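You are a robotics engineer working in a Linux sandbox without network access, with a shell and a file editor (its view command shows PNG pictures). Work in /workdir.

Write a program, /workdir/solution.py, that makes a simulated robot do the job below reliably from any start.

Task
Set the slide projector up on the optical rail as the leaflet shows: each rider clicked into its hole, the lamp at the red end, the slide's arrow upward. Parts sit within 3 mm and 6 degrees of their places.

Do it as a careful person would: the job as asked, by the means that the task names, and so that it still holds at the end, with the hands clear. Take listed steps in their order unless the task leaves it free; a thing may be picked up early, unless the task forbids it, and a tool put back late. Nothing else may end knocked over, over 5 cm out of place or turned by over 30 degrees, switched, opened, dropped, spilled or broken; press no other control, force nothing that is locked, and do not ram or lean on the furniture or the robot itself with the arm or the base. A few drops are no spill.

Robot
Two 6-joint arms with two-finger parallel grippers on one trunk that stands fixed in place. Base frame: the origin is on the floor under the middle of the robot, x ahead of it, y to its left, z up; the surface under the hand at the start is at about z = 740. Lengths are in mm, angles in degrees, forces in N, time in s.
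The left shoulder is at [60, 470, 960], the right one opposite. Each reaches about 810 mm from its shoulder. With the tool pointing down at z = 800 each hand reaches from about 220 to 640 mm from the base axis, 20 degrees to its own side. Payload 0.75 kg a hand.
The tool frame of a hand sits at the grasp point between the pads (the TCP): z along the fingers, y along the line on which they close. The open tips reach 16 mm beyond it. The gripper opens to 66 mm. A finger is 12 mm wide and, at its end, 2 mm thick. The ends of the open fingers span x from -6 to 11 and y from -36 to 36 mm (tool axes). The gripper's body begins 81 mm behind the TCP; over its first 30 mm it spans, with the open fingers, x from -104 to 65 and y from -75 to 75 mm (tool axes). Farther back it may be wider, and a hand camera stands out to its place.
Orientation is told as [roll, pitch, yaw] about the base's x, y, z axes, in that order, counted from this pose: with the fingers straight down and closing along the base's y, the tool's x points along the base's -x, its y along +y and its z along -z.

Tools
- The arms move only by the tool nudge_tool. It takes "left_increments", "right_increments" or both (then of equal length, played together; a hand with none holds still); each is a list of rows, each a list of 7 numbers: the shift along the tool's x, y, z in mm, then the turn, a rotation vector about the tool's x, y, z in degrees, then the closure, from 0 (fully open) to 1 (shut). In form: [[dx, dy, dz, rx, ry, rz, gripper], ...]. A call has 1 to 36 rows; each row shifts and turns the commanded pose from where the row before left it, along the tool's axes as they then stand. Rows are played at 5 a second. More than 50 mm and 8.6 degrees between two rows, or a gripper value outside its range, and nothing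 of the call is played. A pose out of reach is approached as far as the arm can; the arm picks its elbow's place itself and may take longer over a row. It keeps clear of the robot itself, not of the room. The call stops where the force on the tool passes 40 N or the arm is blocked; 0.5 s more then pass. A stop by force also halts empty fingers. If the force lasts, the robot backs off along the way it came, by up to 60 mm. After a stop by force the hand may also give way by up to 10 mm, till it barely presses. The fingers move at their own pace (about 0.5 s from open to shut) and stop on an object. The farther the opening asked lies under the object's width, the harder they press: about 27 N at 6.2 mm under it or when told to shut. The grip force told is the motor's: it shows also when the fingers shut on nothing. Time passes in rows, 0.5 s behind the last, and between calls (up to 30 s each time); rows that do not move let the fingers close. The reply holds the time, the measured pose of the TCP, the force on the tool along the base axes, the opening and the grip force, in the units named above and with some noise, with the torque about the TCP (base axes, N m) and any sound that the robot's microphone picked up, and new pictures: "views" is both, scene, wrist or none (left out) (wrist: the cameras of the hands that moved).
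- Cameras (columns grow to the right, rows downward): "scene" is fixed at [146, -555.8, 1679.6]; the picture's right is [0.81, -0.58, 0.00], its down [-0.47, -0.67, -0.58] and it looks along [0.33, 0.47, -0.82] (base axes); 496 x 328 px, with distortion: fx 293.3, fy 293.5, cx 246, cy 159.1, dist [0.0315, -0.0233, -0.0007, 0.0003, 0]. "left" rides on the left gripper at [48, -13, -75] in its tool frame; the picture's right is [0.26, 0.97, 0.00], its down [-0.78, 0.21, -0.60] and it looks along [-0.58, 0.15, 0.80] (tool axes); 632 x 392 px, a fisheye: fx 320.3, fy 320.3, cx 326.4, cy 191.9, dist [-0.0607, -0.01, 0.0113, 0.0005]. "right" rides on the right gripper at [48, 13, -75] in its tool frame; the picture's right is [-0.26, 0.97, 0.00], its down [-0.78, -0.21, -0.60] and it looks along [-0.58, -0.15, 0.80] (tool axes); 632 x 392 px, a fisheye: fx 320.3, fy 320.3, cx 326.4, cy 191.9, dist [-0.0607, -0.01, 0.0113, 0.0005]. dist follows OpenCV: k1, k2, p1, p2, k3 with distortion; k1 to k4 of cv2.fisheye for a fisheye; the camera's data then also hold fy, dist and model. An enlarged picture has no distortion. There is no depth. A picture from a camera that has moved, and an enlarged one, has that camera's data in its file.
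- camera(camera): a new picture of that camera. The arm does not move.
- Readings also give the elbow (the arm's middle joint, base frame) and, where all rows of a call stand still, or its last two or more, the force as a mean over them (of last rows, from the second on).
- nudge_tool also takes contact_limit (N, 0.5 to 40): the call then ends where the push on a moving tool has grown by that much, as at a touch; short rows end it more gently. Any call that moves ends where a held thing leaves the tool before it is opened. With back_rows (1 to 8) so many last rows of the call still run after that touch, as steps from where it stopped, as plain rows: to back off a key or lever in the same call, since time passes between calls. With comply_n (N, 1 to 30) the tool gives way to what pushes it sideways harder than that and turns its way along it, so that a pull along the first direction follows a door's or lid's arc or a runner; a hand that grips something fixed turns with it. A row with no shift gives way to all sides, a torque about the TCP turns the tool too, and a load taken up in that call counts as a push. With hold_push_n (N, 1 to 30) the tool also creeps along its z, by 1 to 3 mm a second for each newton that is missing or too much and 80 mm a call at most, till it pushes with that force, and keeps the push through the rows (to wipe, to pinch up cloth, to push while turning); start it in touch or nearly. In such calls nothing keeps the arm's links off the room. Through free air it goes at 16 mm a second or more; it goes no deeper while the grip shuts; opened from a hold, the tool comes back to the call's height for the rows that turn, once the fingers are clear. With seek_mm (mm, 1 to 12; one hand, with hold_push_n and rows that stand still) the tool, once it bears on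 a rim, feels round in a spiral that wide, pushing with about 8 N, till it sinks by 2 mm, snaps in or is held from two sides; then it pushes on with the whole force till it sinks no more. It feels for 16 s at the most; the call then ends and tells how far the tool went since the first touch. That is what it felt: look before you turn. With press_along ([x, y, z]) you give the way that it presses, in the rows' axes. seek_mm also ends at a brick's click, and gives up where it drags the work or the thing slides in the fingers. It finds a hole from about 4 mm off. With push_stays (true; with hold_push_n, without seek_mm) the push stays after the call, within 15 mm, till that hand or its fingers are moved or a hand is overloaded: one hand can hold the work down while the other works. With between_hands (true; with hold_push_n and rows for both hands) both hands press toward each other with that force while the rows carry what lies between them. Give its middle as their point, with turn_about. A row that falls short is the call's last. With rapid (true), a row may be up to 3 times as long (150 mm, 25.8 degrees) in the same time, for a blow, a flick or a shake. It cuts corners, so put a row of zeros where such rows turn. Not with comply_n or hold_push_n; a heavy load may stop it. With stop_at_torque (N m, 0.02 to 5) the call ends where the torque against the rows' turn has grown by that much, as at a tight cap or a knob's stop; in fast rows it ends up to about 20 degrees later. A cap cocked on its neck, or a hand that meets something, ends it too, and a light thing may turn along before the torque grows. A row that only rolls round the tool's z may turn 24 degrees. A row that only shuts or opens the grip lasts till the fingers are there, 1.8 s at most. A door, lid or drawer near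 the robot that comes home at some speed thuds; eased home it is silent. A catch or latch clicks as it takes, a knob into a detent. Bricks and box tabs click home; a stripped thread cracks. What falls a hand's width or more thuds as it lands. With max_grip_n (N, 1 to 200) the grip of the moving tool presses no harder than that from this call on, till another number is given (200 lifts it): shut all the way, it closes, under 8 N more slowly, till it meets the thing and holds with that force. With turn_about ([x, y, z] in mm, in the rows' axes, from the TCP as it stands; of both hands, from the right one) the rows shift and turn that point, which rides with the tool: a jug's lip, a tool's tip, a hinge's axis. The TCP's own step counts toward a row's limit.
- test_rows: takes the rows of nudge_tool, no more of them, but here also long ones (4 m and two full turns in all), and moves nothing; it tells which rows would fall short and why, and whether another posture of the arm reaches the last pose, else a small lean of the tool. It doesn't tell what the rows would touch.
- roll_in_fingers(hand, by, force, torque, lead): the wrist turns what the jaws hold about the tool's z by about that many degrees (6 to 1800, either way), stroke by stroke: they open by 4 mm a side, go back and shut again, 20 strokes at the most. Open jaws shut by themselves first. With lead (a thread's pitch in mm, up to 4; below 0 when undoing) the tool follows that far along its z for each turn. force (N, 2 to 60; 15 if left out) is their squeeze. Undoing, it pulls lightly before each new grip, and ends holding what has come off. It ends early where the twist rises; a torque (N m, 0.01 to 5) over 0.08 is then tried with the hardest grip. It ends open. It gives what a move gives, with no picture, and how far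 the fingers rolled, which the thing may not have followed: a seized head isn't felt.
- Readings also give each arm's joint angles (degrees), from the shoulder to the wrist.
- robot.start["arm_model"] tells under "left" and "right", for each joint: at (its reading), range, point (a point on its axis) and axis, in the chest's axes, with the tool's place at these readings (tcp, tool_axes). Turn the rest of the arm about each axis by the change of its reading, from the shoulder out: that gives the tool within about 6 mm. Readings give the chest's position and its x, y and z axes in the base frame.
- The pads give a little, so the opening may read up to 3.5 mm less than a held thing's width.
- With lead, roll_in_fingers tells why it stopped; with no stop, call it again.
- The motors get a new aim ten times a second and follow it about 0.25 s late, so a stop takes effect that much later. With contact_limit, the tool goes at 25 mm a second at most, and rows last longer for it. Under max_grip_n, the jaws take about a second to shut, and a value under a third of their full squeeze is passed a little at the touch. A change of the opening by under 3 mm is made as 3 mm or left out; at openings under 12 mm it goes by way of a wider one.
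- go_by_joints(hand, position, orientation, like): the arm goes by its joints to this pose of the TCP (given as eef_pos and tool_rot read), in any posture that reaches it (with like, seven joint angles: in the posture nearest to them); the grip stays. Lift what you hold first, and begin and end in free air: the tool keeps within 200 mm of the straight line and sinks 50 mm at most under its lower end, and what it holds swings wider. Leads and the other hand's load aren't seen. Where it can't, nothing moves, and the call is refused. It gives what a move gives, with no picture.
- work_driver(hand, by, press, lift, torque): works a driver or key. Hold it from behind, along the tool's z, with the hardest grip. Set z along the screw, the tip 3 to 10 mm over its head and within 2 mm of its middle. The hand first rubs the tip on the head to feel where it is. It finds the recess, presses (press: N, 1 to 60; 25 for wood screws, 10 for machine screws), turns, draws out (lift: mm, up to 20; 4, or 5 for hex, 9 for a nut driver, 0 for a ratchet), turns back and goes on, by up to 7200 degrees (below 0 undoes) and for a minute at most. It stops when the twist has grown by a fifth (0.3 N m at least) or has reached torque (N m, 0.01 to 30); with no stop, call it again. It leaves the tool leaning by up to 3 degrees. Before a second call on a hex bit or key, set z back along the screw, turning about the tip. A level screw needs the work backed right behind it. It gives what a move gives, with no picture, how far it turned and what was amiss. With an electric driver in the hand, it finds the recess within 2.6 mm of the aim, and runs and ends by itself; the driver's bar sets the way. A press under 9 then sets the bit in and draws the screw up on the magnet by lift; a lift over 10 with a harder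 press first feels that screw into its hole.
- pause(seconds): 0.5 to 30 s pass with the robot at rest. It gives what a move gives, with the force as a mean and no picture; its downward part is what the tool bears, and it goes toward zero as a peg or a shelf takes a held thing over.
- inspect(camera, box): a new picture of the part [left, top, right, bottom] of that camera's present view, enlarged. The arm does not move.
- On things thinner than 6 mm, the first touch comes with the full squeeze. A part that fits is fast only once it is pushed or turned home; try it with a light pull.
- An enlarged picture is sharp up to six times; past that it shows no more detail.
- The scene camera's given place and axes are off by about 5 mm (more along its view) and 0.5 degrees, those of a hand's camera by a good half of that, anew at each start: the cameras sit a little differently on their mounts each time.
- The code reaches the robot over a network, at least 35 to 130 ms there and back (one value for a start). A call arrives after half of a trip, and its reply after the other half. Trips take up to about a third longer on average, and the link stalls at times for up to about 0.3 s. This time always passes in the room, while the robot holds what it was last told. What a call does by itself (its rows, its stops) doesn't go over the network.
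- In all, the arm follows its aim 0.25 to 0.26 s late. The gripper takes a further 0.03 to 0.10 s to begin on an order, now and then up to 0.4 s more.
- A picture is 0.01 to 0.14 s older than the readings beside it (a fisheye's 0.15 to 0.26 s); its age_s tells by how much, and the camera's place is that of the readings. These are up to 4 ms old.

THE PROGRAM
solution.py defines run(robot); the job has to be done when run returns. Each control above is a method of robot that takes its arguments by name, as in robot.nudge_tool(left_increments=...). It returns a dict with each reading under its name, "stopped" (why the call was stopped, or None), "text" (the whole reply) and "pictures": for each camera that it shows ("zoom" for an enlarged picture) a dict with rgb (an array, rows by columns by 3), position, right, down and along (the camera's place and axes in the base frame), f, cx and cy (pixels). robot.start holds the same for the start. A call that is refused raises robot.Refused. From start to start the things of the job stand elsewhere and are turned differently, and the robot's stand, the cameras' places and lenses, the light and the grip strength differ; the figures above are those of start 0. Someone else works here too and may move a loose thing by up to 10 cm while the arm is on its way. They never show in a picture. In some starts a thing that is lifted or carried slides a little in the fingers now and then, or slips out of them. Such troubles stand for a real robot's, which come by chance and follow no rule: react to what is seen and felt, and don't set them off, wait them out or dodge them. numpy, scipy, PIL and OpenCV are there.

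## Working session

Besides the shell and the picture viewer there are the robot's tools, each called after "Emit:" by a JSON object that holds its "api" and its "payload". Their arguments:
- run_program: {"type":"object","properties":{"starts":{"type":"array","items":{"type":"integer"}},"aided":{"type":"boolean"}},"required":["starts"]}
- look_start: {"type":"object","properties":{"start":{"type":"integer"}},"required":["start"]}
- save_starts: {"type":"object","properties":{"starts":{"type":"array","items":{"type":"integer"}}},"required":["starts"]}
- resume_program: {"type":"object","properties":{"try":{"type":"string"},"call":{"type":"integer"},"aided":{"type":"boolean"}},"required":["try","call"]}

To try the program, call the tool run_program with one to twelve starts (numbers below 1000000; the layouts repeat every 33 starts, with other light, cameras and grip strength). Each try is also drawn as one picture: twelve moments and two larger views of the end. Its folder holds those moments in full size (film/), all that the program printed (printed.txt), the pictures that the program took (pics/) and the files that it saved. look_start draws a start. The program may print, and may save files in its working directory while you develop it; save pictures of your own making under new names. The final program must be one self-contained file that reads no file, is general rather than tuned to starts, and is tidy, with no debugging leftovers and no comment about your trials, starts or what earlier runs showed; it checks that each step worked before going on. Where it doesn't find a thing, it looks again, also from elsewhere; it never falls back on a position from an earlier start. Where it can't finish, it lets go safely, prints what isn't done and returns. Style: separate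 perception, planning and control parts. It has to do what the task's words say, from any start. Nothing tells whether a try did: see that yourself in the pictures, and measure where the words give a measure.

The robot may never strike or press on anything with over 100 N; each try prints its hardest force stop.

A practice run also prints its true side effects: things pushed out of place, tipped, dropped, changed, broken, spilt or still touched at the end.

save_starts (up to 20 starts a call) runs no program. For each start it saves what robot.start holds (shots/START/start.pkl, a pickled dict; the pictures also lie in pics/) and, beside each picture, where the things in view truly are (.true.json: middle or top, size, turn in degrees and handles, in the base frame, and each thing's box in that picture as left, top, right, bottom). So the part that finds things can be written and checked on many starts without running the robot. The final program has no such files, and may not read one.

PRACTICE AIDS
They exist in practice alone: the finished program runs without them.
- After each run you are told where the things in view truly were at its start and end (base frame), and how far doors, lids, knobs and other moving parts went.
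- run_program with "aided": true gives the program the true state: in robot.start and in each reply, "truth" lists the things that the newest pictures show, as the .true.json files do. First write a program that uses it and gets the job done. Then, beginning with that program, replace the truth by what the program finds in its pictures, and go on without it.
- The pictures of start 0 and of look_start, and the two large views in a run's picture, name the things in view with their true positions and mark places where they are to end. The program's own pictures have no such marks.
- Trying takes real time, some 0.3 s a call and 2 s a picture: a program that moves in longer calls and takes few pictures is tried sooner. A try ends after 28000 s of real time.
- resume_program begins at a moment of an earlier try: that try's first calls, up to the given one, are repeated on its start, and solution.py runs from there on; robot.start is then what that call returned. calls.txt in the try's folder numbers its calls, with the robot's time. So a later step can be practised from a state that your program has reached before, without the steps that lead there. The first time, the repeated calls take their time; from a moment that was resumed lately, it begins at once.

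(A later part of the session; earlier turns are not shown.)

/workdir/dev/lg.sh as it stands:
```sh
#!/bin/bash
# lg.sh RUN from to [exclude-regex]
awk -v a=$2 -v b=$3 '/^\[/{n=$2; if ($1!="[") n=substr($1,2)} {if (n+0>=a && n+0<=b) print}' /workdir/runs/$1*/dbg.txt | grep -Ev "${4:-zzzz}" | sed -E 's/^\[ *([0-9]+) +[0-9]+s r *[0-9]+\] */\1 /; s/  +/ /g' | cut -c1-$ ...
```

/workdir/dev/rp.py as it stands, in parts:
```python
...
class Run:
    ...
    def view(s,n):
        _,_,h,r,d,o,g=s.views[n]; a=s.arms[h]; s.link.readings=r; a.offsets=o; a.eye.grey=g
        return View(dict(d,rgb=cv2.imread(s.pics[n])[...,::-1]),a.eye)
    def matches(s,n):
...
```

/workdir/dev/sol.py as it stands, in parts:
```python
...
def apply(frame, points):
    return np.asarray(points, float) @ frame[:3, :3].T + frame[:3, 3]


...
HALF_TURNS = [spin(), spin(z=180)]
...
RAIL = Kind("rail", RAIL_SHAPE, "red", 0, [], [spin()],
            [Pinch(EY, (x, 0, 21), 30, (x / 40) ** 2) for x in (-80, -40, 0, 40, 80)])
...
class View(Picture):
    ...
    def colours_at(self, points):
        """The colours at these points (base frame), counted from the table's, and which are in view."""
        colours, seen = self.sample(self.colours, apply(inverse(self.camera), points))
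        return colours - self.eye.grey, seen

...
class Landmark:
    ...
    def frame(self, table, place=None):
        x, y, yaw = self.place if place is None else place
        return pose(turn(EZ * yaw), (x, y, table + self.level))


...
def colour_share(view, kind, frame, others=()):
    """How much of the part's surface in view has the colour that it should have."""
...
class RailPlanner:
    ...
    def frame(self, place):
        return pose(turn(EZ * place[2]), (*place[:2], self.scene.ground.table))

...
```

View /workdir/runs/026_start155/film.png

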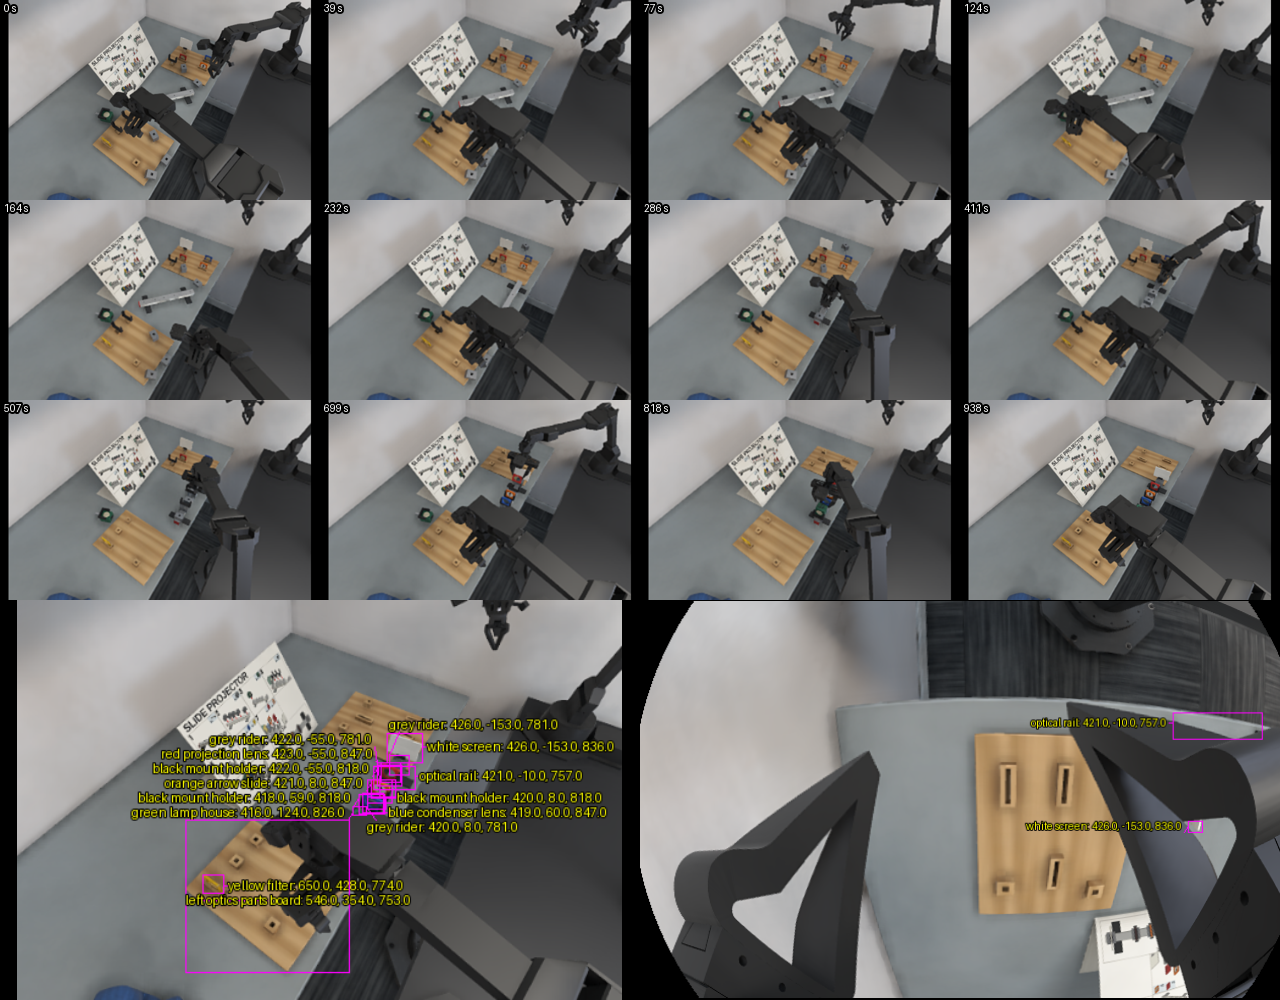

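```bash
cd /workdir/dev; W=200 ./lg.sh 026_start142 70 135 | head -90
```

```text
70 travel [ 0.2 0. -0.8] 0.3 slack [0.1, 0.8, 0.42]
71 recognise #71 lamp 0.79 [539.8 468.5 773.9] tilt 90
71 match #71 lamp sup 0.81 n 199 col 0.78 [-0.5 -0.2 0.2 0.2 -0. 0.3]
71 PUT lamp [539.8 468.5 773.9] tilt 90
72 travel [-0.9 0.9 -0.9] 0.3 slack [0.1, 0.8, 0.42]
73 recognise #73 rider 0.85 [454.6 148.2 759.2] tilt 0
73 PUT rider [454.6 148.2 759.2] tilt 0
73 surveyed [array([-1. , -0. , 0.1, 1.9, 0.5, 1.3]), array([-0.1, 0.2, -0.3, 0.6, -0.2, 0.8])] 738.6 lost []
73 railplan [573.1 25.6 -92.1] berth [428. -16. 270.] to [428. -16.] -90 left pinch 0 slant 30 q [ 27 64 43 31 62 -78] left pinch 0 slant 30 q [ 39 43 87 40 37 -81] [array([ 419.2, -168.6, 764.3]), ar
73 plan rider [ 419.2 -168.6 764.3] 0.1 right pinch 1 slant 21 q [ 49 37 93 -28 52 104] -> [ 528. -508. 736.6] right pinch 1 slant 8 q [-3 35 96 -5 42 30]
73 plan rider [454.6 148.2 759.2] 0.0 left pinch 1 slant 15 q [ 43 38 91 -14 39 44] -> [448. 260. 745.6] left pinch 1 slant 15 q [ 32 28 109 -15 31 44]
74 travel [-0.7 2. -0.2] 0.4 slack [0.1, 0.8, 0.42]
75 fingers 48 -> 48.1
76 travel [ 0.1 1.9 -0.9] 0.4 slack [0.1, 0.8, 0.42]
77 match #77 rider sup 0.90 n 76 col 0.52 [ 0. -0.2 0.2 -0.3 0.2 -0.1]
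78 travel [-1.3 0.5 -1.1] 0.5 slack [0.1, 0.8, 0.42]
79 inch z791.4 [-0.6 -0.8 -0.2] F [-3.9 2.7 1.7]
80 inch z778.9 [0.6 0.2 0.3] F [-3.3 3.7 2.2]
81 inch z770.2 [ 0.4 -0.1 0.1] F [-4. 3. 2.3]
82 inch z765.4 [-0.5 -0.7 -0.4] F [-3.6 2.8 1.7]
83 fingers 0 -> 0.0
84 fingers 48 -> 47.7
85 travel [ 0.2 -0.3 -0.8] 0.1 slack [0.08, 0.8, 0.42]
85 TROUBLE the fingers did not close right on the rider
85 railplan [573.1 25.6 -92.1] berth [428. -16. 270.] to [428. -16.] -90 left pinch 0 slant 30 q [ 27 64 43 31 62 -78] left pinch 0 slant 30 q [ 39 43 87 40 37 -81] [array([ 419.2, -168.6, 764.3]), ar
85 plan rider [ 419.2 -168.6 764.3] 0.1 right pinch 1 slant 21 q [ 49 37 93 -28 52 104] -> [ 528. -508. 736.6] right pinch 1 slant 8 q [-3 35 96 -5 42 30]
85 plan rider [454.5 148.1 759.4] 0.1 left pinch 0 slant 15 q [ 34 41 85 18 49 -76] -> [516. 584. 736.6] left pinch 0 slant 15 q [ -20 41 85 16 60 -119]
86 travel [-0.5 -2.2 0.3] 0.8 slack [0.08, 0.8, 0.42]
87 fingers 66 -> 65.9
88 travel [ 1.1 -0.5 -2.3] 0.3 slack [0.08, 0.8, 0.42]
89 travel [-0.7 1.5 -0.9] 0.3 slack [0.1, 0.8, 0.42]
90 fingers 48 -> 48.1
91 travel [-0.9 1. -0.8] 0.1 slack [0.1, 0.8, 0.42]
92 match #92 rider sup 0.90 n 76 col 0.48 [-0.8 -0.4 -0.5 0. 0.3 -0.4]
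93 travel [-0.4 0.1 -1.8] 0.4 slack [0.1, 0.8, 0.42]
94 inch z794.9 [-0.3 0.2 0.4] F [-1.3 -1.1 1.6]
95 inch z782.8 [-0.3 -0.3 0.2] F [-1.6 -2.5 1.4]
96 inch z774.4 [-0. 0.1 0.4] F [-2.3 -2.4 2.2]
97 inch z769.8 [-0.1 -0.3 -0.1] F [-1.8 -3.3 1.9]
98 fingers 0 -> 31.1
98 gripped 31.1 pad [-0.2 -0.1 25.9]
99 inch z752.7 [ 1.4 0.6 -1.6] F [-1.5 -0.4 -3.5]
100 inch z761.3 [ 0.8 0.8 -0.9] F [ 4.8 4.1 -4.6]
101 inch z770.0 [-0.3 -0.1 0.2] F [ 4.3 5.2 -3.6]
102 match #102 rider sup 0.81 n 66 col 0.31 [-0.2 -0.1 0.4 -0.1 -0.1 -0.7]
102 plan rider [ 419.3 -169.8 790.1] held 0.0 right pinch 1 slant 21 q [ 49 35 91 -26 57 101] -> [ 528. -508. 736.6] right pinch 1 slant 7 q [-3 36 95 -6 43 30]
103 travel [-2.7 2.3 -0.6] 0.4 slack [0.1, 0.8, 0.46]
104 match #104 rider sup 0.73 n 66 col 0.49 [-0.1 -0.1 -0.3 0.5 0.1 0.1]
105 travel [-3.4 1.7 -2.7] 0.9 slack [0.1, 0.8, 0.46]
106 inch z747.0 [-0.7 -0.2 -0.3] F [-2.2 0.8 1.5]
107 inch z740.0 [ 0.1 -0. -0. ] F [-1.2 -0.2 1.5]
108 inch z735.0 [ 0.9 -0.4 3.7] F [-5.5 1.1 9. ]
109 fingers 48 -> 48.1
110 travel [ 1.2 -0.3 0.6] 0.3 slack [0.1, 0.8, 0.46]
110 railplan [573.1 25.6 -92.1] berth [428. -16. 270.] to [428. -16.] -90 left pinch 0 slant 30 q [ 27 64 43 31 62 -78] left pinch 0 slant 30 q [ 39 43 87 40 37 -81] [array([454.5, 148.1, 759.4])]
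110 plan rider [454.5 148.1 759.4] 0.1 left pinch 0 slant 15 q [ 34 41 85 18 49 -76] -> [516. 584. 736.6] left pinch 0 slant 15 q [ -20 41 85 16 60 -119]
111 travel [-0.7 0.8 1.4] 0.8 slack [0.1, 0.8, 0.46]
112 fingers 66 -> 65.9
113 travel [ 0.1 1.6 -1.6] 0.3 slack [0.1, 0.8, 0.46]
114 travel [-2.4 0.1 -1.2] 0.6 slack [0.08, 0.8, 0.42]
115 fingers 60 -> 59.9
116 travel [-1.5 -0.6 -1.8] 0.3 slack [0.08, 0.8, 0.42]
117 match #117 rider sup 0.21 n 75 col 0.44 [ 5.3 -13.5 12.3 0.9 -0.1 1.2]
117 match #117 rider sup 0.25 n 74 col 0.46 [ 37.2 -15.2 2. 1.3 -1.6 1.6]
117 TROUBLE the rider is not where it was
118 travel [ 0.1 -0.4 -1.2] 0.5 slack [0.08, 0.8, 0.42]
119 fingers 66 -> 65.9
120 travel [ 0. 0. -0.8] 0.1 slack [0.08, 0.8, 0.42]
121 recognise #121 rider 0.26 [505.8 145.9 763.2] tilt 84
121 match #121 rider sup 0.19 n 76 col 0.16 [ 0.8 7. 10.4 -4.5 0.4 1.9]
122 travel [-1.4 -0.5 -2.3] 0.2 slack [0.08, 0.8, 0.42]
124 travel [-0.6 0.4 -0.8] 0.2 slack [0.08, 0.8, 0.42]
126 travel [ 0.8 -1.4 1.1] 0.5 slack [0.08, 0.8, 0.42]
127 recognise #127 rider 0.77 [411.6 82.3 759.2] tilt 2
127 PUT rider [411.6 82.3 759.2] tilt 2
127 railplan [573.1 25.6 -92.1] berth [428. -16. 270.] to [428. -16.] -90 right pinch 4 slant 38 q [ 30 66 43 39 56 -76] right pinch 4 slant 38 q [ 34 40 97 60 36 -105] [array([411.6, 82.3, 759.2])]
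127 plan rider [411.6 82.3 759.2] 0.6 right pinch 0 slant 30 q [ 53 59 54 23 44 -42] -> [ 612. -480. 736.6] right pinch 0 slant 30 q [ -8 41 90 38 29 -68]
128 travel [-1.1 -0.1 -1.5] 0.3 slack [0.08, 0.8, 0.42]
129 travel [-2.8 1.2 -0.5] 0.7 slack [0.1, 0.8, 0.46]
130 fingers 60 -> 59.9
131 travel [-1. 1.2 1.6] 0.4 slack [0.1, 0.8, 0.46]
132 match #132 rider sup 0.90 n 81 col 0.58 [ 1.3 -1. 0.7 -1.8 0.1 -0.2]
133 travel [ 0.8 -0.3 0.2] 0.3 slack [0.1, 0.8, 0.46]
134 inch z789.2 [-1.1 0.6 0.4] F [-5.3 -7.4 1.5]
135 inch z778.0 [ 1.2 -0.8 -0.3] F [-5.6 -8. 1.9]
```

```bash
cd /workdir/dev; W=220 ./lg.sh 026_start142 570 625 'inch|travel' | head -60; echo; W=200 ./lg.sh 026_start134 345 385 | head -70
```

```text
570 fingers 66 -> 65.9
573 match #573 yellow filter sup 0.82 n 59 col 0.84 [-0.9 -1.2 0.6 -1.3 -0.7 0.2]
579 fingers 0 -> 48.8
579 gripped 48.8 pad [-2.7 2.2 39.4]
583 match #583 yellow filter sup 0.67 n 66 col 0.92 [-0.1 2. 1.5 -0. -0.2 -0.2]
588 fingers 66 -> 65.9
589 TROUBLE the yellow filter could not be brought to its place as it was held
591 recognise #591 yellow filter 0.84 [566.3 535.2 762.4] tilt 1
591 match #591 yellow filter sup 0.92 n 91 col 0.68 [ 0.8 0.1 -0.5 0.6 0.4 -0.1]
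591 PUT yellow filter [565.7 534.5 763.2] tilt 0
593 match #593 yellow filter sup 0.78 n 59 col 0.89 [-0.8 0.3 1.4 -0.2 0.1 0.2]
599 fingers 0 -> 48.8
599 gripped 48.8 pad [-4.3 0.6 41.7]
603 match #603 yellow filter sup 0.68 n 69 col 0.97 [ 0.5 0.3 1.1 -0. -0.1 -0.3]
605 match #605 yellow filter sup 0.72 n 69 col 0.95 [-0.3 0.1 -0.9 0. -0.3 0.1]
605 match #605 assembly sup 0.68 n 480 [ 0.9 -0.5 -0.6 0.3 -0.1 0. ]
605 match #605 assembly sup 0.85 n 51 [-0.5 0.3 0.1 0.2 0.8 0.8]
607 match #607 yellow filter sup 0.68 n 69 col 0.94 [ 0.3 -0.1 0.6 -0.1 0.1 0.1]
607 match #607 assembly sup 0.85 n 47 [ 0.1 0.4 0.4 -0. -0.1 0.1]
613 lean 9 [413.6 93.6 848.8] F [-1.6 0.2 3.4]
613 offer IN [-1.8 0.3 28.2] F [-1.6 0.2 3.4] spot [-0.1 0.9 33.7]
620 lean 8 [414.7 91.9 821. ] F [ 1.6 -2.9 3.6]
621 lean 2 [414.5 91.8 821. ] F [-0.1 0.1 0.7]
621 home True [-0.9 -1.5 0.4] F [-0.1 0.1 0.7]
622 fingers 66 -> 65.9
624 match #624 assembly sup 0.71 n 523 [ 1.1 -0.3 -1.4 0.2 -0.1 0.3]
624 match #624 assembly sup 0.84 n 55 [-1.1 0.7 1.3 0.3 0.2 0.5]
624 match #624 yellow filter sup 0.63 n 32 col 0.51 [-0.1 0.3 1.5 0.4 0.7 0.1]
624 PUT yellow filter [415.2 91.5 847.4] tilt 1 yellow filter at station 1 [-0.1 0.3 1.7 0.4 0.7 0.1] gap 1.7
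624 SEATED yellow filter at station 1 gap 1.7 

345 match #345 lamp sup 0.74 n 143 col 0.92 [ 0. 0. -0.1 -0. -0. -0.1]
346 travel [ 0.9 2.2 -2.7] 0.7 slack [0.03, 0.75, 0.41]
347 inch z777.5 [-0.1 -0.2 2.3] F [ 1. -0.6 0.3]
348 inch z770.5 [-0.8 0.1 -2.8] F [-1.9 1.4 1.5]
349 inch z765.5 [-1.2 0.1 1.4] F [-8. 5.7 3.9]
350 fingers 66 -> 66.0
351 travel [ 0.5 0.9 -5.2] 0.5 slack [0.04, 0.75, 0.41]
351 plan lamp [539.5 2.6 767.4] 2.8 right pinch 1 slant 46 q [ 32 63 53 53 50 -88] -> lamp at station 1 right pinch 1 slant -45 q [47 38 83 55 36 97]
352 travel [ 4.1 -1.5 -2.1] 0.6 slack [0.04, 0.75, 0.41]
353 travel [-3.6 -2.1 -2.6] 0.8 slack [0.19, 0.81, 0.44]
354 match #354 lamp sup 0.76 n 179 col 0.66 [-0.8 -0. -1.8 -0.3 0.5 0.4]
355 travel [-3. -0.5 0.7] 0.3 slack [0.19, 0.81, 0.44]
356 inch z781.1 [ 0.5 0.2 -0.1] F [-6.5 -4. 1.8]
357 inch z771.9 [-0.1 -0.2 0.1] F [-7. -3.8 2.5]
358 inch z765.6 [-0.3 -1.1 -0.2] F [-7.6 -4.2 2.6]
359 inch z762.0 [0.8 0.1 0.1] F [-8.1 -5.7 2.8]
360 fingers 0 -> 55.4
361 fingers 66 -> 66.0
362 travel [ 0.3 -3.2 -3.3] 0.4 slack [0.19, 0.81, 0.44]
362 TROUBLE the fingers did not close right on the lamp
362 plan lamp [539.2 4.4 767. ] 3.0 right pinch 2 slant 45 q [ 31 61 56 52 49 -89] -> lamp at station 1 right pinch 2 slant -45 q [47 36 85 55 36 97]
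363 travel [-1.6 -0.7 -0.2] 0.4 slack [0.19, 0.81, 0.44]
364 match #364 lamp sup 0.76 n 179 col 0.66 [ 0. -0.9 -0.8 0.2 -0. -0. ]
365 travel [-2.4 -0.4 0.9] 0.4 slack [0.19, 0.81, 0.44]
366 inch z788.1 [-0.1 0.6 0.5] F [-7.6 -4.5 2. ]
367 inch z778.9 [-0.1 -0.9 -0.7] F [-7. -3.1 3. ]
368 inch z772.6 [-0.3 0.6 -0.4] F [-8.3 -4.8 2.7]
369 inch z769.0 [ 0.5 -1.3 -0.4] F [-7.2 -4.3 2.1]
370 fingers 0 -> 49.2
370 gripped 49.2 pad [ 2.6 -0.5 84.2]
371 inch z775.4 [1.2 0.3 0.7] F [-3.9 -1.4 -2.1]
372 inch z784.1 [ -4.7 -3.2 -16.7] F [10.1 5.5 -5.2]
373 inch z792.7 [3.7 0.9 4.2] F [-0.1 0.5 -4. ]
374 match #374 lamp sup 0.72 n 129 col 0.61 [-0.3 2.3 1. 2. 0.1 -0.1]
374 plan lamp [545. 6.8 798.9] held 1.8 right pinch 2 slant 43 q [ 31 60 50 46 55 -80] -> lamp at station 1 right pinch 2 slant -45 q [46 37 84 55 38 98]
375 travel [-1.8 -2.3 -6. ] 0.8 slack [0.2, 0.75, 0.59]
376 match #376 lamp sup 0.68 n 119 col 0.50 [-0.6 -0.9 -0. -0.5 0.3 -0.1]
376 match #376 assembly sup 0.79 n 152 [-0. -1.8 -0.8 0.3 -0.3 -0. ]
376 match #376 assembly sup 0.00 n 0 [0. 0. 0. 0. 0. 0.]
377 travel [-3.9 -3. -2.9] 0.8 slack [0.2, 0.75, 0.59]
378 match #378 lamp sup 0.72 n 127 col 0.51 [ 0.3 0.8 0.3 0.4 0. -0.1]
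378 match #378 assembly sup 0.00 n 0 [ 0. -0. 0. -0. -0. -0.]
379 inch z809.0 [3.8 1.9 2.3] F [-5.4 -5.6 -1. ]
380 inch z805.8 [-1. -2. -1.7] F [ 4. 4.9 -2.6]
381 inch z803.1 [-0.5 -0.4 0.1] F [0.8 2.7 0. ]
382 inch z798.8 [ 0.4 0.3 -0.1] F [1.4 2.2 2.3]
383 inch z794.2 [1. 0.1 1.5] F [ 1.2 -0.2 1.3]
384 inch z794.0 [ 1. -0.1 0.4] F [0.2 0.2 0.7]
384 offer IN [ 1. -0.1 14.9] F [0.2 0.2 0.7] spot [ 0.4 0.3 19.2]
385 inch z787.3 [ 0.9 -0.4 0.4] F [-1.9 -1.9 1.8]
```

```bash
cd /workdir/dev; W=220 ./lg.sh 026_start142 565 592 | head -60; echo; W=200 ./lg.sh 026_start134 305 352 | head -70
```

```text
565 lean 2 [ 476.6 -155.6 786.7] F [3.5 3.2 6.2]
565 home True [1. 0.8 5.9] F [3.5 3.2 6.2]
566 fingers 20 -> 20.0
567 travel [-0.5 -1.4 -1.1] 0.3 slack [0.14, 0.79, 0.55]
568 match #568 assembly sup 0.72 n 284 [ 0.4 -0.6 1.6 -0.1 -0.4 -0.4]
568 match #568 assembly sup 0.59 n 48 [ 0.4 -0.1 -0.1 -0. 0.2 0.6]
568 match #568 screen sup 0.93 n 81 col 0.73 [ 0.5 -0.3 -3.6 -0.7 -0.7 0.7]
568 PUT screen [ 476.3 -156.2 834. ] tilt 1 screen at station 5 [ 0.5 -0.3 -0.7 -0.7 -0.7 0.7] gap -0.7
568 SEATED screen at station 5 gap -0.7 
568 plan yellow filter [651.5 425. 772.4] 3.6 left pinch 0 slant 15 q [ 0 65 32 15 84 -91] -> yellow filter at station 1 left pinch 0 slant 15 q [ 44 30 84 10 54 -37]
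569 travel [-0. -0.4 -1.1] 0.7 slack [0.14, 0.79, 0.55]
570 fingers 66 -> 65.9
571 travel [-0.2 -0.2 -2.7] 0.4 slack [0.14, 0.79, 0.55]
572 travel [0.2 0.4 5.9] 0.7 slack [0.05, 0.73, 0.44]
573 match #573 yellow filter sup 0.82 n 59 col 0.84 [-0.9 -1.2 0.6 -1.3 -0.7 0.2]
574 travel [-1.5 0.1 -0.2] 0.6 slack [0.05, 0.73, 0.44]
575 inch z816.1 [0. 0.2 0.5] F [ 9.4 -0.8 -0.1]
576 inch z803.5 [-0.3 0.8 -0. ] F [6.8 0. 0.8]
577 inch z794.8 [ 1.8 -0.3 8.4] F [-4.3 0.6 1.5]
578 inch z789.9 [-2.2 1.3 -2.6] F [ 6.7 -0.1 0.2]
579 fingers 0 -> 48.8
579 gripped 48.8 pad [-2.7 2.2 39.4]
580 inch z755.3 [-1.6 -0.4 -2.7] F [-3.9 0. -2. ]
581 inch z764.0 [-1.6 -0.3 -8.2] F [13.7 -1.6 -2.7]
582 inch z772.7 [-3. -0.5 -2.5] F [13. -1. -2.5]
583 match #583 yellow filter sup 0.67 n 66 col 0.92 [-0.1 2. 1.5 -0. -0.2 -0.2]
583 plan yellow filter [647.1 423.4 796.7] held inf left pinch 0 slant 14 q [ 0 59 40 14 80 -91] -> yellow filter at station 1 left pinch 0 slant 15 q [ 49 49 50 -6 94 153]
584 travel [0.4 1.3 3.8] 0.5 slack [0.05, 0.67, 0.32]
585 inch z748.6 [-0.4 0.2 1.6] F [-3.6 -0.9 2.1]
586 inch z741.6 [0.7 0.3 0.4] F [-2.6 0. 1.7]
587 inch z736.6 [1.3 0.1 2.7] F [ 3.9 2.4 12.2]
588 fingers 66 -> 65.9
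589 travel [-0.1 -0.1 1. ] 0.4 slack [0.05, 0.67, 0.41]
589 TROUBLE the yellow filter could not be brought to its place as it was held
590 travel [-0.9 0.6 -0.1] 0.1 slack [0.05, 0.67, 0.41]
591 recognise #591 yellow filter 0.84 [566.3 535.2 762.4] tilt 1
591 match #591 yellow filter sup 0.92 n 91 col 0.68 [ 0.8 0.1 -0.5 0.6 0.4 -0.1]
591 PUT yellow filter [565.7 534.5 763.2] tilt 0
591 plan yellow filter [565.7 534.5 763.2] 3.1 left pinch 0 slant 15 q [-13 43 77 17 61 -98] -> yellow filter at station 1 left pinch 0 slant 15 q [ 44 30 84 10 54 -37]
592 travel [-1.1 0.2 5.7] 0.6 slack [0.05, 0.67, 0.41]

305 inch z748.6 [ 4.8 -1. 2.1] F [-4.7 1.2 -1.3]
306 inch z757.3 [-0.6 -0.2 -2.3] F [ 7.1 -1.4 -3.1]
307 inch z766.0 [-0.2 -0.4 -0.5] F [ 0.7 -0.3 -4.3]
308 match #308 rider sup 0.83 n 65 col 0.34 [-0.6 0.3 0.1 0.2 -0.1 0. ]
308 plan rider [ 524. -571.7 785.5] held 0.1 right pinch 1 slant 16 q [ -18 40 80 16 67 -116] -> rider at station 5 right pinch 1 slant 15 q [ 39 21 119 -18 30 54]
309 travel [-0.5 -1. -2.3] 0.4 slack [0.21, 0.81, 0.39]
310 match #310 rider sup 0.78 n 61 col 0.37 [-0.2 0.3 -0.3 0.5 0. -0.3]
310 match #310 assembly sup 0.72 n 114 [ 1.8 -0.5 0.5 0.3 0.3 0.5]
310 match #310 assembly sup 0.76 n 35 [ 0.1 -0.4 1. 0.2 0.1 0.1]
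311 travel [-2.9 -1.5 -4. ] 0.8 slack [0.21, 0.81, 0.39]
312 match #312 rider sup 0.89 n 65 col 0.38 [ 0.2 -0.4 0.1 -0.4 -0.1 0.3]
312 match #312 assembly sup 0.83 n 37 [-0.7 0.7 -1. -0.1 -0.3 -0.3]
313 inch z784.2 [ 2.4 -0.9 0.5] F [-2.8 -2.9 0.2]
314 inch z781.1 [-0.9 0.5 1.1] F [1.7 0.5 1.1]
315 inch z779.4 [ 0.5 -0.8 -0. ] F [0.1 1.2 1.5]
316 inch z778.4 [-0.1 0.4 -0.4] F [1. 0.4 2.2]
317 inch z773.6 [-0.5 0.4 0.4] F [0.3 0.1 1. ]
318 inch z769.4 [0.5 0.6 2.1] F [-2.2 -1.4 5.1]
319 inch z769.3 [0.3 0.4 0. ] F [-2.2 -2. 4.6]
319 offer IN [0.3 0.4 6.5] F [-2.2 -2. 4.6] spot [-0.5 0.4 11.1]
320 lean 13.05 [ 390.3 -242. 768.8] F [5.3 3.3 5.2]
321 lean 21.75 [ 390.1 -242.2 766.4] F [ 6.3 4.2 11.2]
322 heard: snap
322 lean 29 [ 390. -241.9 761.8] F [10.5 7.7 12.8]
323 lean 2 [ 390.3 -242.2 762.1] F [0.2 0.7 1.6]
323 home True [ 0.2 0.3 -0.7] F [0.2 0.7 1.6]
324 fingers 48 -> 47.9
325 travel [ 0.2 -0.2 -0.1] 0.2 slack [0.19, 0.81, 0.44]
326 match #326 assembly sup 0.96 n 37 [-0.9 0.7 -0.1 0.2 -0.1 -0.3]
326 match #326 assembly sup 0.96 n 38 [-0. -0. 0. 0.1 -0.1 -0. ]
326 SEATED rider at station 5 gap -0.7 clicked
326 plan lamp [442.7 553.5 763.8] 8.7 left pinch 4 slant 44 q [ 7 27 123 -73 45 139] -> [540. 46. 766.3] HALT left pinch 4 slant 45 q [ 35 66 41 46 54 -77]
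327 travel [ 0.6 -1.8 0.2] 0.9 slack [0.19, 0.81, 0.44]
328 fingers 66 -> 66.0
329 travel [ 1.3 -0.7 -2. ] 0.3 slack [0.19, 0.81, 0.44]
330 travel [ 0.4 0.2 -2.7] 0.4 slack [0.12, 0.78, 0.54]
331 match #331 lamp sup 0.70 n 171 col 0.82 [ 0.5 -1.4 -0.2 -0.7 0.3 0.1]
332 travel [-1.7 0.5 -3.7] 0.9 slack [0.12, 0.78, 0.54]
333 match #333 lamp sup 0.68 n 169 col 0.91 [ 0.4 0.1 0.2 0. -0.3 0.1]
334 inch z806.1 [ 2.9 -1. 1.7] F [-3.7 -0.4 1.9]
335 inch z800.3 [-2. -0.2 -0.7] F [ 1. -1. 1.6]
336 inch z794.6 [0.8 1.1 0.5] F [-3.5 -0.8 2.2]
337 inch z789.6 [ 0.7 -0.7 -0.7] F [-3.4 -0.8 2.4]
338 inch z784.6 [0.3 0.1 0.9] F [-2.3 0.3 2.6]
339 fingers 0 -> 59.4
339 gripped 59.4 pad [21.9 0.3 58.2]
340 inch z772.1 [ 1.2 -0.1 0.3] F [ 0.9 0. -4.8]
341 inch z780.8 [-2.8 0.2 -1.3] F [ 4.2 -0.4 -3.8]
342 inch z789.5 [ 1.9 -0.1 0.3] F [ 1.2 1. -5.7]
343 match #343 lamp sup 0.71 n 144 col 0.94 [ 1. 0.1 0.1 0.2 -0. 0.3]
343 plan lamp [444. 553.6 790.7] held 6.3 left pinch 4 slant 44 q [ 7 24 121 -65 48 127] -> [540. 46. 766.3] HALT left pinch 4 slant 45 q [ 35 65 43 46 52 -78]
344 travel [ 0.2 1.6 -2. ] 0.5 slack [0.03, 0.75, 0.41]
345 match #345 lamp sup 0.74 n 143 col 0.92 [ 0. 0. -0.1 -0. -0. -0.1]
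346 travel [ 0.9 2.2 -2.7] 0.7 slack [0.03, 0.75, 0.41]
347 inch z777.5 [-0.1 -0.2 2.3] F [ 1. -0.6 0.3]
348 inch z770.5 [-0.8 0.1 -2.8] F [-1.9 1.4 1.5]
349 inch z765.5 [-1.2 0.1 1.4] F [-8. 5.7 3.9]
350 fingers 66 -> 66.0
351 travel [ 0.5 0.9 -5.2] 0.5 slack [0.04, 0.75, 0.41]
351 plan lamp [539.5 2.6 767.4] 2.8 right pinch 1 slant 46 q [ 32 63 53 53 50 -88] -> lamp at station 1 right pinch 1 slant -45 q [47 38 83 55 36 97]
352 travel [ 4.1 -1.5 -2.1] 0.6 slack [0.04, 0.75, 0.41]
```

```bash
cd /workdir/dev; W=130 ./lg.sh 026_start145 0 62 'travel' | awk '{ if ($0 ~ /match/) { if ($6>0.45) print } else print }' | head -60; python3 ov.py 026_start145 4,6,8,10,17,19 0.75 3
```

```text
15 match #15 rail sup 0.75 n 246 col 0.07 [-21.6 0.5 -12.5 -1. -0.8 1.5]
15 match #15 rail sup 0.74 n 229 col 0.00 [ 19.8 -0.1 -11.1 1. 0.8 1.6]
15 match #15 rail sup 0.49 n 307 col 0.03 [ 22.1 7.1 -15. 1.7 1. 3.8]
15 match #13 rail sup 0.73 n 292 col 0.07 [-15.8 -0.3 -9.6 -1. -1.1 1.5]
15 match #13 rail sup 0.69 n 292 col 0.03 [14.8 0.5 -9.1 1.1 1. 1.5]
15 match #9 rail sup 0.49 n 100 col 0.00 [ 13.3 1.7 -13.4 0.5 -1.7 0.7]
15 match #9 rail sup 0.46 n 104 col 0.03 [ 5.8 0.2 10.3 1.5 -0.6 1.1]
25 match #25 rail sup 0.69 n 305 col 0.06 [-18.7 0.3 -11.3 -1.3 -0.7 1.5]
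25 match #25 rail sup 0.64 n 305 col 0.03 [ 17. 0.1 -10.1 1.3 0.7 1.5]
25 match #25 rail sup 0.47 n 311 col 0.03 [-19.1 -8.4 -12.5 -2.4 -1.1 4.1]
25 match #25 rail sup 0.48 n 310 col 0.03 [ 18.3 8.4 -12.7 2.5 1. 4.1]
25 match #23 rail sup 0.54 n 117 col 0.03 [ 12.4 115.7 41.1 6.5 1.7 -8.2]
25 match #23 rail sup 0.55 n 111 col 0.00 [ -12.1 -116.6 38.7 -6.3 -1.5 -8.3]
25 match #19 rail sup 0.52 n 68 col 0.00 [-1.9 0.5 -4.4 -0.3 0.2 1.5]
25 match #19 rail sup 0.50 n 62 col 0.03 [21.3 10.5 5.7 0.5 -1.3 1.1]
25 match #19 rail sup 0.55 n 96 col 0.00 [ 10.6 -24.4 -0. -0.9 -0.2 0.9]
25 match #19 rail sup 0.51 n 103 col 0.11 [ -8.3 -11.7 -15.9 -1.4 -0. 1.2]
25 match #17 rail sup 0.49 n 175 col 0.03 [ 24.3 -61. 40.4 -8.1 0.2 15. ]
25 match #17 rail sup 0.51 n 167 col 0.02 [-25.6 59.8 42.1 8.6 0.1 15. ]
25 TROUBLE the rail was not found
39 match #39 rail sup 0.73 n 244 col 0.09 [-19.5 2.8 -11.9 -1.1 -0.7 1.6]
39 match #39 rail sup 0.74 n 228 col 0.00 [ 17.8 -2.5 -10.7 1.1 0.6 1.7]
41 match #41 rail sup 0.86 n 230 col 0.20 [0.5 3.1 3.6 0. 0.4 0.2]
43 match #43 rail sup 0.84 n 245 col 0.10 [ 2.8 1. -0.6 0.5 -0.6 -0. ]
45 match #45 rail sup 0.85 n 230 col 0.24 [-0.4 0.7 0.2 0.1 -0.1 -0.1]
58 match #58 rail sup 0.89 n 243 col 0.11 [-2.9 3.5 -1.5 -0.2 -1.2 0.9]
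58 match #58 rail sup 0.78 n 239 col 0.02 [ 2. -3.8 -1.1 0.3 1. 0.8]
60 match #60 rail sup 0.89 n 222 col 0.85 [ 2.2 1.1 1.8 -0. -0.4 0.6]
62 match #62 rail sup 0.87 n 202 col 0.00 [-0.5 1.4 -0.5 0.2 0.1 -0.2]Traceback (most recent call last):
  File "/workdir/dev/ov.py", line 12, in <module>
    im=cv2.imread(pics[views.index(n)]); k=640/im.shape[1]
                       ~~~~~~~~~~~^^^
ValueError: 4 is not in list
```

View /workdir/tmp/a.png

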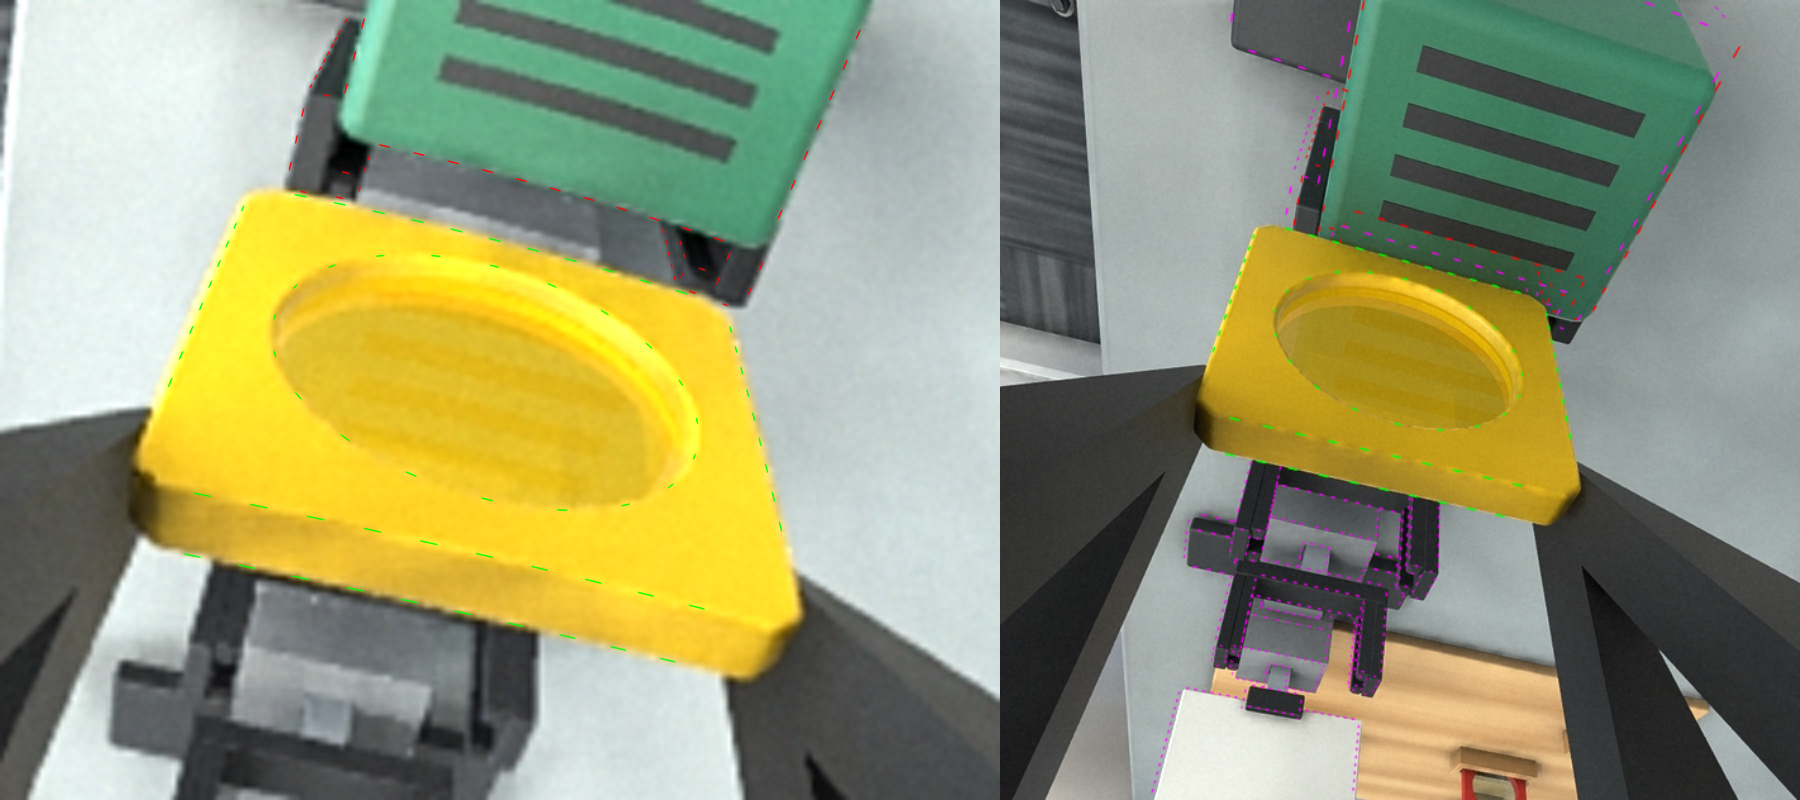

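```bash
cd /workdir/dev; cat > t30.py <<'E'
from rp import *
import os
# redness difference between the two ends of the rail in all survey matches
def redness(view, frame):
    pts=np.array([(x,y,z) for x in (-164.5,-163,-161.5) for y in (-10,-5,0,5,10) for z in (34,)]+[(-164.5,y,z) for y in (-10,0,10) for z in (20,28)])
    r=[]
    for half in HALF_TURNS:
        c,seen=view.colours_at(apply(frame@half,pts)); r.append(np.percentile(c[:,1]*seen,70))
    return r
for d in sorted(glob.glob('../runs/026_*'))+sorted(glob.glob('../runs/023_*')):
    R=Run(os.path.basename(d)); out=[]
    for n in [n for n in R.views if n<66]:
        ms=[m for m in R.matches(n) if m.name=='rail' and m.support>.62]
        if not ms: continue
        v=R.view(n); m=max(ms,key=lambda m:m.support+.3*colour_share(v,RAIL,m.fit))
        out.append('%d:%.2f/%.2f,%.2f'%(n,colour_share(v,RAIL,m.fit),*redness(v,m.fit)))
    print(d[-3:],*out)
E
python3 t30.py
```

```text
132 15:0.61/0.49,0.00 17:0.13/0.28,0.00 19:0.00/0.00,0.03 21:0.83/0.97,0.00 34:0.14/0.30,0.00 36:0.47/0.51,0.04 38:0.33/0.42,0.00 40:0.13/0.04,0.03
133 15:0.11/0.29,-0.00 17:0.12/0.29,0.00 19:0.34/0.41,0.00 21:0.82/0.63,0.03 34:0.40/0.40,0.00 36:0.87/0.93,0.00 38:0.00/0.00,0.05 40:0.10/0.25,0.00
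134 15:0.18/0.33,0.00 17:0.78/0.61,0.03 19:0.00/0.00,0.02 21:0.22/0.40,0.00 34:0.59/0.79,0.01 36:0.00/0.00,0.13 38:0.84/0.91,0.08 40:0.68/0.54,0.02
135 15:0.82/0.90,0.09 17:0.87/0.69,0.08 19:0.87/0.92,0.11 21:0.00/0.00,0.09 34:0.45/0.44,0.03 36:0.23/0.38,0.00 38:0.67/0.59,0.03 40:0.86/0.91,0.00
137 15:0.60/0.79,0.07 17:0.65/0.49,0.05 19:0.86/0.91,0.09 21:0.00/0.00,0.12 34:0.11/0.27,-0.05 36:0.10/0.25,0.00 38:0.41/0.48,0.03 40:0.87/0.77,0.10
138 15:0.55/0.66,-0.06 17:0.76/0.59,0.03 19:0.87/0.89,0.00 21:0.00/0.00,0.11 34:0.18/0.33,-0.04 36:0.24/0.39,0.00 38:0.54/0.60,0.02 40:0.84/0.67,0.03
139 15:0.84/0.89,0.04 17:0.87/0.90,0.00 19:0.74/0.98,0.08 21:0.00/0.00,0.12 34:0.52/0.47,-0.01 36:0.20/0.38,0.00 38:0.00/0.00,0.03 40:0.00/0.00,0.05
140 15:0.08/0.24,-0.00 17:0.17/0.29,0.00 19:0.16/0.30,0.00 21:0.68/0.56,0.03 34:0.18/0.33,0.00 36:0.85/0.97,0.00 38:0.00/0.00,0.04 40:0.18/0.27,0.00
142 13:0.67/0.62,0.04 15:0.00/0.00,0.03 17:0.80/0.61,0.02 19:0.87/0.84,0.00 21:0.00/0.00,0.09 34:0.22/0.33,-0.02 36:0.25/0.40,0.00 38:0.57/0.47,0.03 40:0.78/0.69,0.03
143 15:0.65/0.74,-0.03 17:0.82/0.67,0.02 19:0.83/0.87,0.03 21:0.00/0.00,0.04 34:0.36/0.48,-0.03 36:0.19/0.38,0.00 38:0.56/0.61,0.03 40:0.87/0.78,0.03
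145 13:0.05/0.15,-0.02 15:0.05/0.16,0.00 25:0.06/0.19,0.02 39:0.09/0.21,0.00 41:0.20/0.35,0.00 43:0.10/0.27,0.02 45:0.24/0.11,0.03 58:0.07/0.00,0.00 60:0.85/0.96,0.00 62:0.00/0.00,0.04 64:0.18/0.34,0.00
155 13:0.37/0.39,-0.02 15:0.00/0.00,-0.02 17:0.18/0.32,0.00 19:0.70/0.57,0.03 21:0.87/0.91,0.00 34:0.07/0.20,-0.04 36:0.40/0.49,0.00 38:0.31/0.42,0.00 40:0.00/0.00,0.03
100 13:0.11/0.26,-0.01 15:0.09/0.23,0.00 17:0.26/0.41,0.00 19:0.77/0.58,0.03 32:0.33/0.40,0.00 34:0.87/0.90,0.00 36:0.00/0.00,0.05 38:0.12/0.26,0.00
103 23:0.63/0.00,0.04 25:0.00/0.00,0.04 27:0.82/0.76,0.00 29:0.45/0.42,0.03 42:0.53/0.68,-0.09 44:0.61/0.48,0.04 46:0.00/0.00,0.05 48:0.00/0.00,0.05
104 13:0.74/0.85,0.08 15:0.84/0.53,0.06 17:0.87/0.96,0.06 19:0.00/0.00,0.13 32:0.14/0.28,0.01 34:0.10/0.27,0.00 36:0.37/0.45,0.03 38:0.87/0.74,0.10
108 13:0.77/0.86,0.09 15:0.87/0.76,0.08 17:0.87/0.95,0.05 19:0.00/0.00,0.11 32:0.44/0.47,-0.01 34:0.25/0.39,0.00 36:0.66/0.21,0.03 38:0.87/0.91,0.10
112 11:0.05/0.18,-0.00 13:0.05/0.16,0.00 23:0.08/0.19,0.02 25:0.26/0.37,0.00 27:0.24/0.34,0.00 29:0.12/0.00,0.03 42:0.41/0.44,-0.01 44:0.87/0.93,0.00 46:0.22/0.00,0.04 48:0.16/0.32,0.00
t99 13:0.38/0.47,0.00 15:0.09/0.21,0.00 17:0.12/0.00,0.03 19:0.83/1.00,0.00 32:0.09/0.23,-0.04 34:0.54/0.49,0.07 36:0.32/0.46,0.00 38:0.00/0.00,0.03
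```

```bash
cd /workdir/dev; W=170 ./lg.sh 026_start138 343 362 ' inch|travel|fingers'; echo; W=170 ./lg.sh 026_start145 377 395 ' inch|travel|fingers'; echo; W=170 ./lg.sh 026_start143 330 350 ' inch|travel|fingers'; echo;  W=170 ./lg.sh 026_start140 70 102 ' inch|travel|fingers'
```

```text
345 match #345 assembly sup 0.86 n 328 [0.4 0. 0.5 0.7 0. 0. ]
345 match #345 assembly sup 0.81 n 49 [ 0.1 0.1 0.1 -0.1 -0.2 0.2]
345 match #345 holder sup 0.97 n 128 col 0.91 [-0.2 -0.2 -0.3 0.2 0.1 -0.5]
345 PUT holder [398.6 0.3 816.7] tilt 0 holder at station 2 [-0.2 -0.2 -0.3 0.2 0.1 -0.5] gap -0.3
345 SEATED holder at station 2 gap -0.3 
345 plan holder [452.1 398. 785. ] 1.9 left pinch 2 slant 15 q [ 3 27 101 9 65 -151] -> holder at station 3 left pinch 2 slant 15 q [ 56 51 50 9 67 -35]
347 match #347 holder sup 0.21 n 126 col 0.04 [ 9. -16.9 -9.7 1.6 -2. -0.5]
347 match #347 holder sup 0.29 n 100 col 0.03 [ 20.8 -30.3 4.4 0.6 -9.5 1.2]
347 TROUBLE the holder is not where it was
351 recognise #351 holder 0.33 [516.9 416.5 780.2] tilt 80
351 match #351 holder sup 0.14 n 144 col 0.05 [-0.8 -2.1 0. -2.4 1.4 4.1]
357 recognise #357 holder 0.88 [579.3 296.1 784. ] tilt 0
357 PUT holder [579.3 296.1 784. ] tilt 0
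357 plan holder [579.3 296.1 784. ] 1.4 left pinch 3 slant 15 q [ 14 41 75 16 62 -86] -> holder at station 3 left pinch 3 slant 15 q [ 56 51 50 9 67 -35]
361 match #361 holder sup 0.93 n 130 col 0.89 [-2.2 0.3 0.9 0. 0.8 0. ]

379 match #379 assembly sup 0.76 n 409 [ 0.4 0.2 -0.3 -0. -0. 0.1]
379 match #379 assembly sup 0.78 n 65 [ 0.1 0.2 -0.5 -0.2 -0.7 1. ]
379 match #379 holder sup 0.93 n 133 col 0.92 [-0.1 -0.2 -0. -0.5 0.5 0.2]
379 PUT holder [361.8 -34.3 818.1] tilt 1 holder at station 2 [-0.1 -0.2 0.3 -0.5 0.5 0.2] gap 0.3
379 SEATED holder at station 2 gap 0.3 
379 plan holder [330.9 300.7 785.7] 1.9 left pinch 3 slant 15 q [ 23 8 133 23 42 -109] -> holder at station 3 left pinch 3 slant 15 q [ 61 54 43 8 70 -31]
381 match #381 holder sup 0.15 n 129 col 0.01 [-0.3 -2.3 0. -1.3 -0. 0.4]
381 match #381 holder sup 0.15 n 132 col 0.01 [-0.7 -3.8 -0.4 -2.6 0.1 1.3]
381 TROUBLE the holder is not where it was
385 recognise #385 holder 0.27 [395. 340.6 779.2] tilt 82
385 match #385 holder sup 0.20 n 148 col 0.02 [ 1.1 2.8 -1.2 2.6 -0.8 0.2]
391 recognise #391 holder 0.31 [230.7 288.2 782.6] tilt 94
393 recognise #393 holder 0.31 [234.5 254.4 771.1] tilt 91
395 recognise #395 holder 0.43 [233. 375.5 760.2] tilt 89

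332 plan lamp [502.6 -4.1 781.3] 2.7 right pinch 1 slant 44 q [ 33 53 69 56 45 -94] -> lamp at station 1 right pinch 1 slant -45 q [51 35 89 59 32 95]
335 match #335 lamp sup 0.33 n 182 col 0.33 [ 4.2 1.5 8.9 -0.2 -0.2 -1.3]
335 match #335 lamp sup 0.47 n 187 col 0.73 [-12.3 -20.1 5.3 -15.7 -5.3 0. ]
335 TROUBLE the lamp is not where it was
337 recognise #337 lamp 0.76 [511.5 -8.9 763.4] tilt 92
337 match #337 lamp sup 0.35 n 231 col 0.65 [-6.3 -8.7 -3.2 -2.2 -6.4 -8.5]
337 PUT lamp [511.5 -8.9 763.4] tilt 92
337 plan lamp [511.5 -8.9 763.4] 3.8 right pinch 2 slant 39 q [ 37 49 79 51 29 -77] -> lamp at station 1 right pinch 2 slant -52 q [49 34 95 79 32 74]
339 match #339 lamp sup 0.77 n 182 col 0.67 [ 0.4 0.7 0.1 0.1 1.5 -0.4]
345 gripped 49.3 pad [ 2.9 1.1 83. ]
349 match #349 lamp sup 0.77 n 184 col 0.62 [ 0.2 0.8 0.8 -0.2 0. -0.2]
349 plan lamp [512.7 -10.3 791.8] held 2.5 right pinch 2 slant 36 q [ 37 46 76 39 35 -64] -> lamp at station 1 right pinch 2 slant -53 q [49 34 95 81 32 73]

74 match #74 rail sup 0.86 n 137 col 0.25 [ 1.3 -1.2 2. -0.4 -0.5 -0. ]
80 gripped 30.0 pad [ 0.7 0.8 20.8]
84 lean 0 [476.5 -2.5 765.5] F [-2.3 -1.2 3.4]
90 match #90 assembly sup 0.83 n 218 [ 3.1 2.5 -0.2 -0.2 0. -4.7]
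90 match #90 assembly sup 0.39 n 225 [ 6.7 8.1 0.2 0.6 -0.4 -9.2]
90 match #90 assembly sup 0.31 n 228 [-13.1 19.4 -13.3 3.2 -0. -8.9]
90 match #90 rail sup 0.83 n 218 col 0.00 [ 0. -0. -0. -0. 0. -0.]
90 railplan [ 474.3 -4.5 -165.5] berth [388. -72. 270.] to [388. -72.] -90 right pinch 2 slant 22 q [ 53 57 56 -18 51 48] right pinch 2 slant 22 q [ 44 39 93 28 36 -67] [
94 match #94 rail sup 0.29 n 145 col 0.03 [-13.7 -4.3 15.8 -1.9 -0.4 -3.3]
94 match #94 rail sup 0.29 n 140 col 0.02 [-12.7 5.1 14.9 -2. 11.2 -15.9]
94 TROUBLE the rail is not where it was
98 match #98 assembly sup 0.28 n 177 [-10. -36.5 12.4 -2.9 2.7 4.5]
98 match #98 assembly sup 0.57 n 221 [ 14.2 -60.1 6.2 -2.8 0.4 3.8]
98 match #98 assembly sup 0.57 n 220 [ 2.4 -62.9 4.4 -3. -0.4 -3.3]
98 match #98 rail sup 0.57 n 221 col 0.03 [-0. -0.1 -0.3 0.2 0.1 -0. ]
98 match #98 assembly sup 0.37 n 264 [-18.9 1.1 -21.1 1.5 1.5 0.3]
98 match #98 rail sup 0.37 n 264 col 0.05 [-0. -0.1 -0. 0. -0. -0. ]
98 match #98 assembly sup 0.35 n 241 [ 8.2 -32.3 25.8 -4. 0.2 4.6]
98 match #98 rail sup 0.35 n 241 col 0.06 [-0.2 0. 0. -0. -0. 0. ]
98 match #98 assembly sup 0.29 n 290 [-0.7 -3.8 0.8 1.1 -1. -1.9]
98 match #98 rail sup 0.30 n 290 col 0.06 [-0. -0.1 -0. 0.1 -0.1 -0.1]
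100 match #100 assembly sup 0.28 n 200 [ 11.9 -36.1 -13.9 -2.1 -2.5 9.4]
100 match #100 assembly sup 0.39 n 191 [ 16.9 -37. -7.8 -2.3 -1.8 4.2]
100 match #100 assembly sup 0.37 n 199 [ 5.2 -38.1 -4.2 -2. -0.8 -3.7]
100 match #100 rail sup 0.39 n 191 col 0.03 [-0.1 0. -0.2 0. 0.1 -0. ]
100 match #100 assembly sup 0.91 n 223 [-1. 0.9 0.1 0.1 -0.2 -1.3]
100 match #100 rail sup 0.91 n 222 col 0.15 [ 0. 0. 0. 0. -0. -0.]
100 railplan [ 477.3 67.5 -161.3] berth [388. -72. 270.] to [388. -72.] -90 right pinch 3 slant 30 q [ 60 60 53 -27 48 56] right pinch 3 slant 30 q [ 38 35 105 50 31 -93]
```

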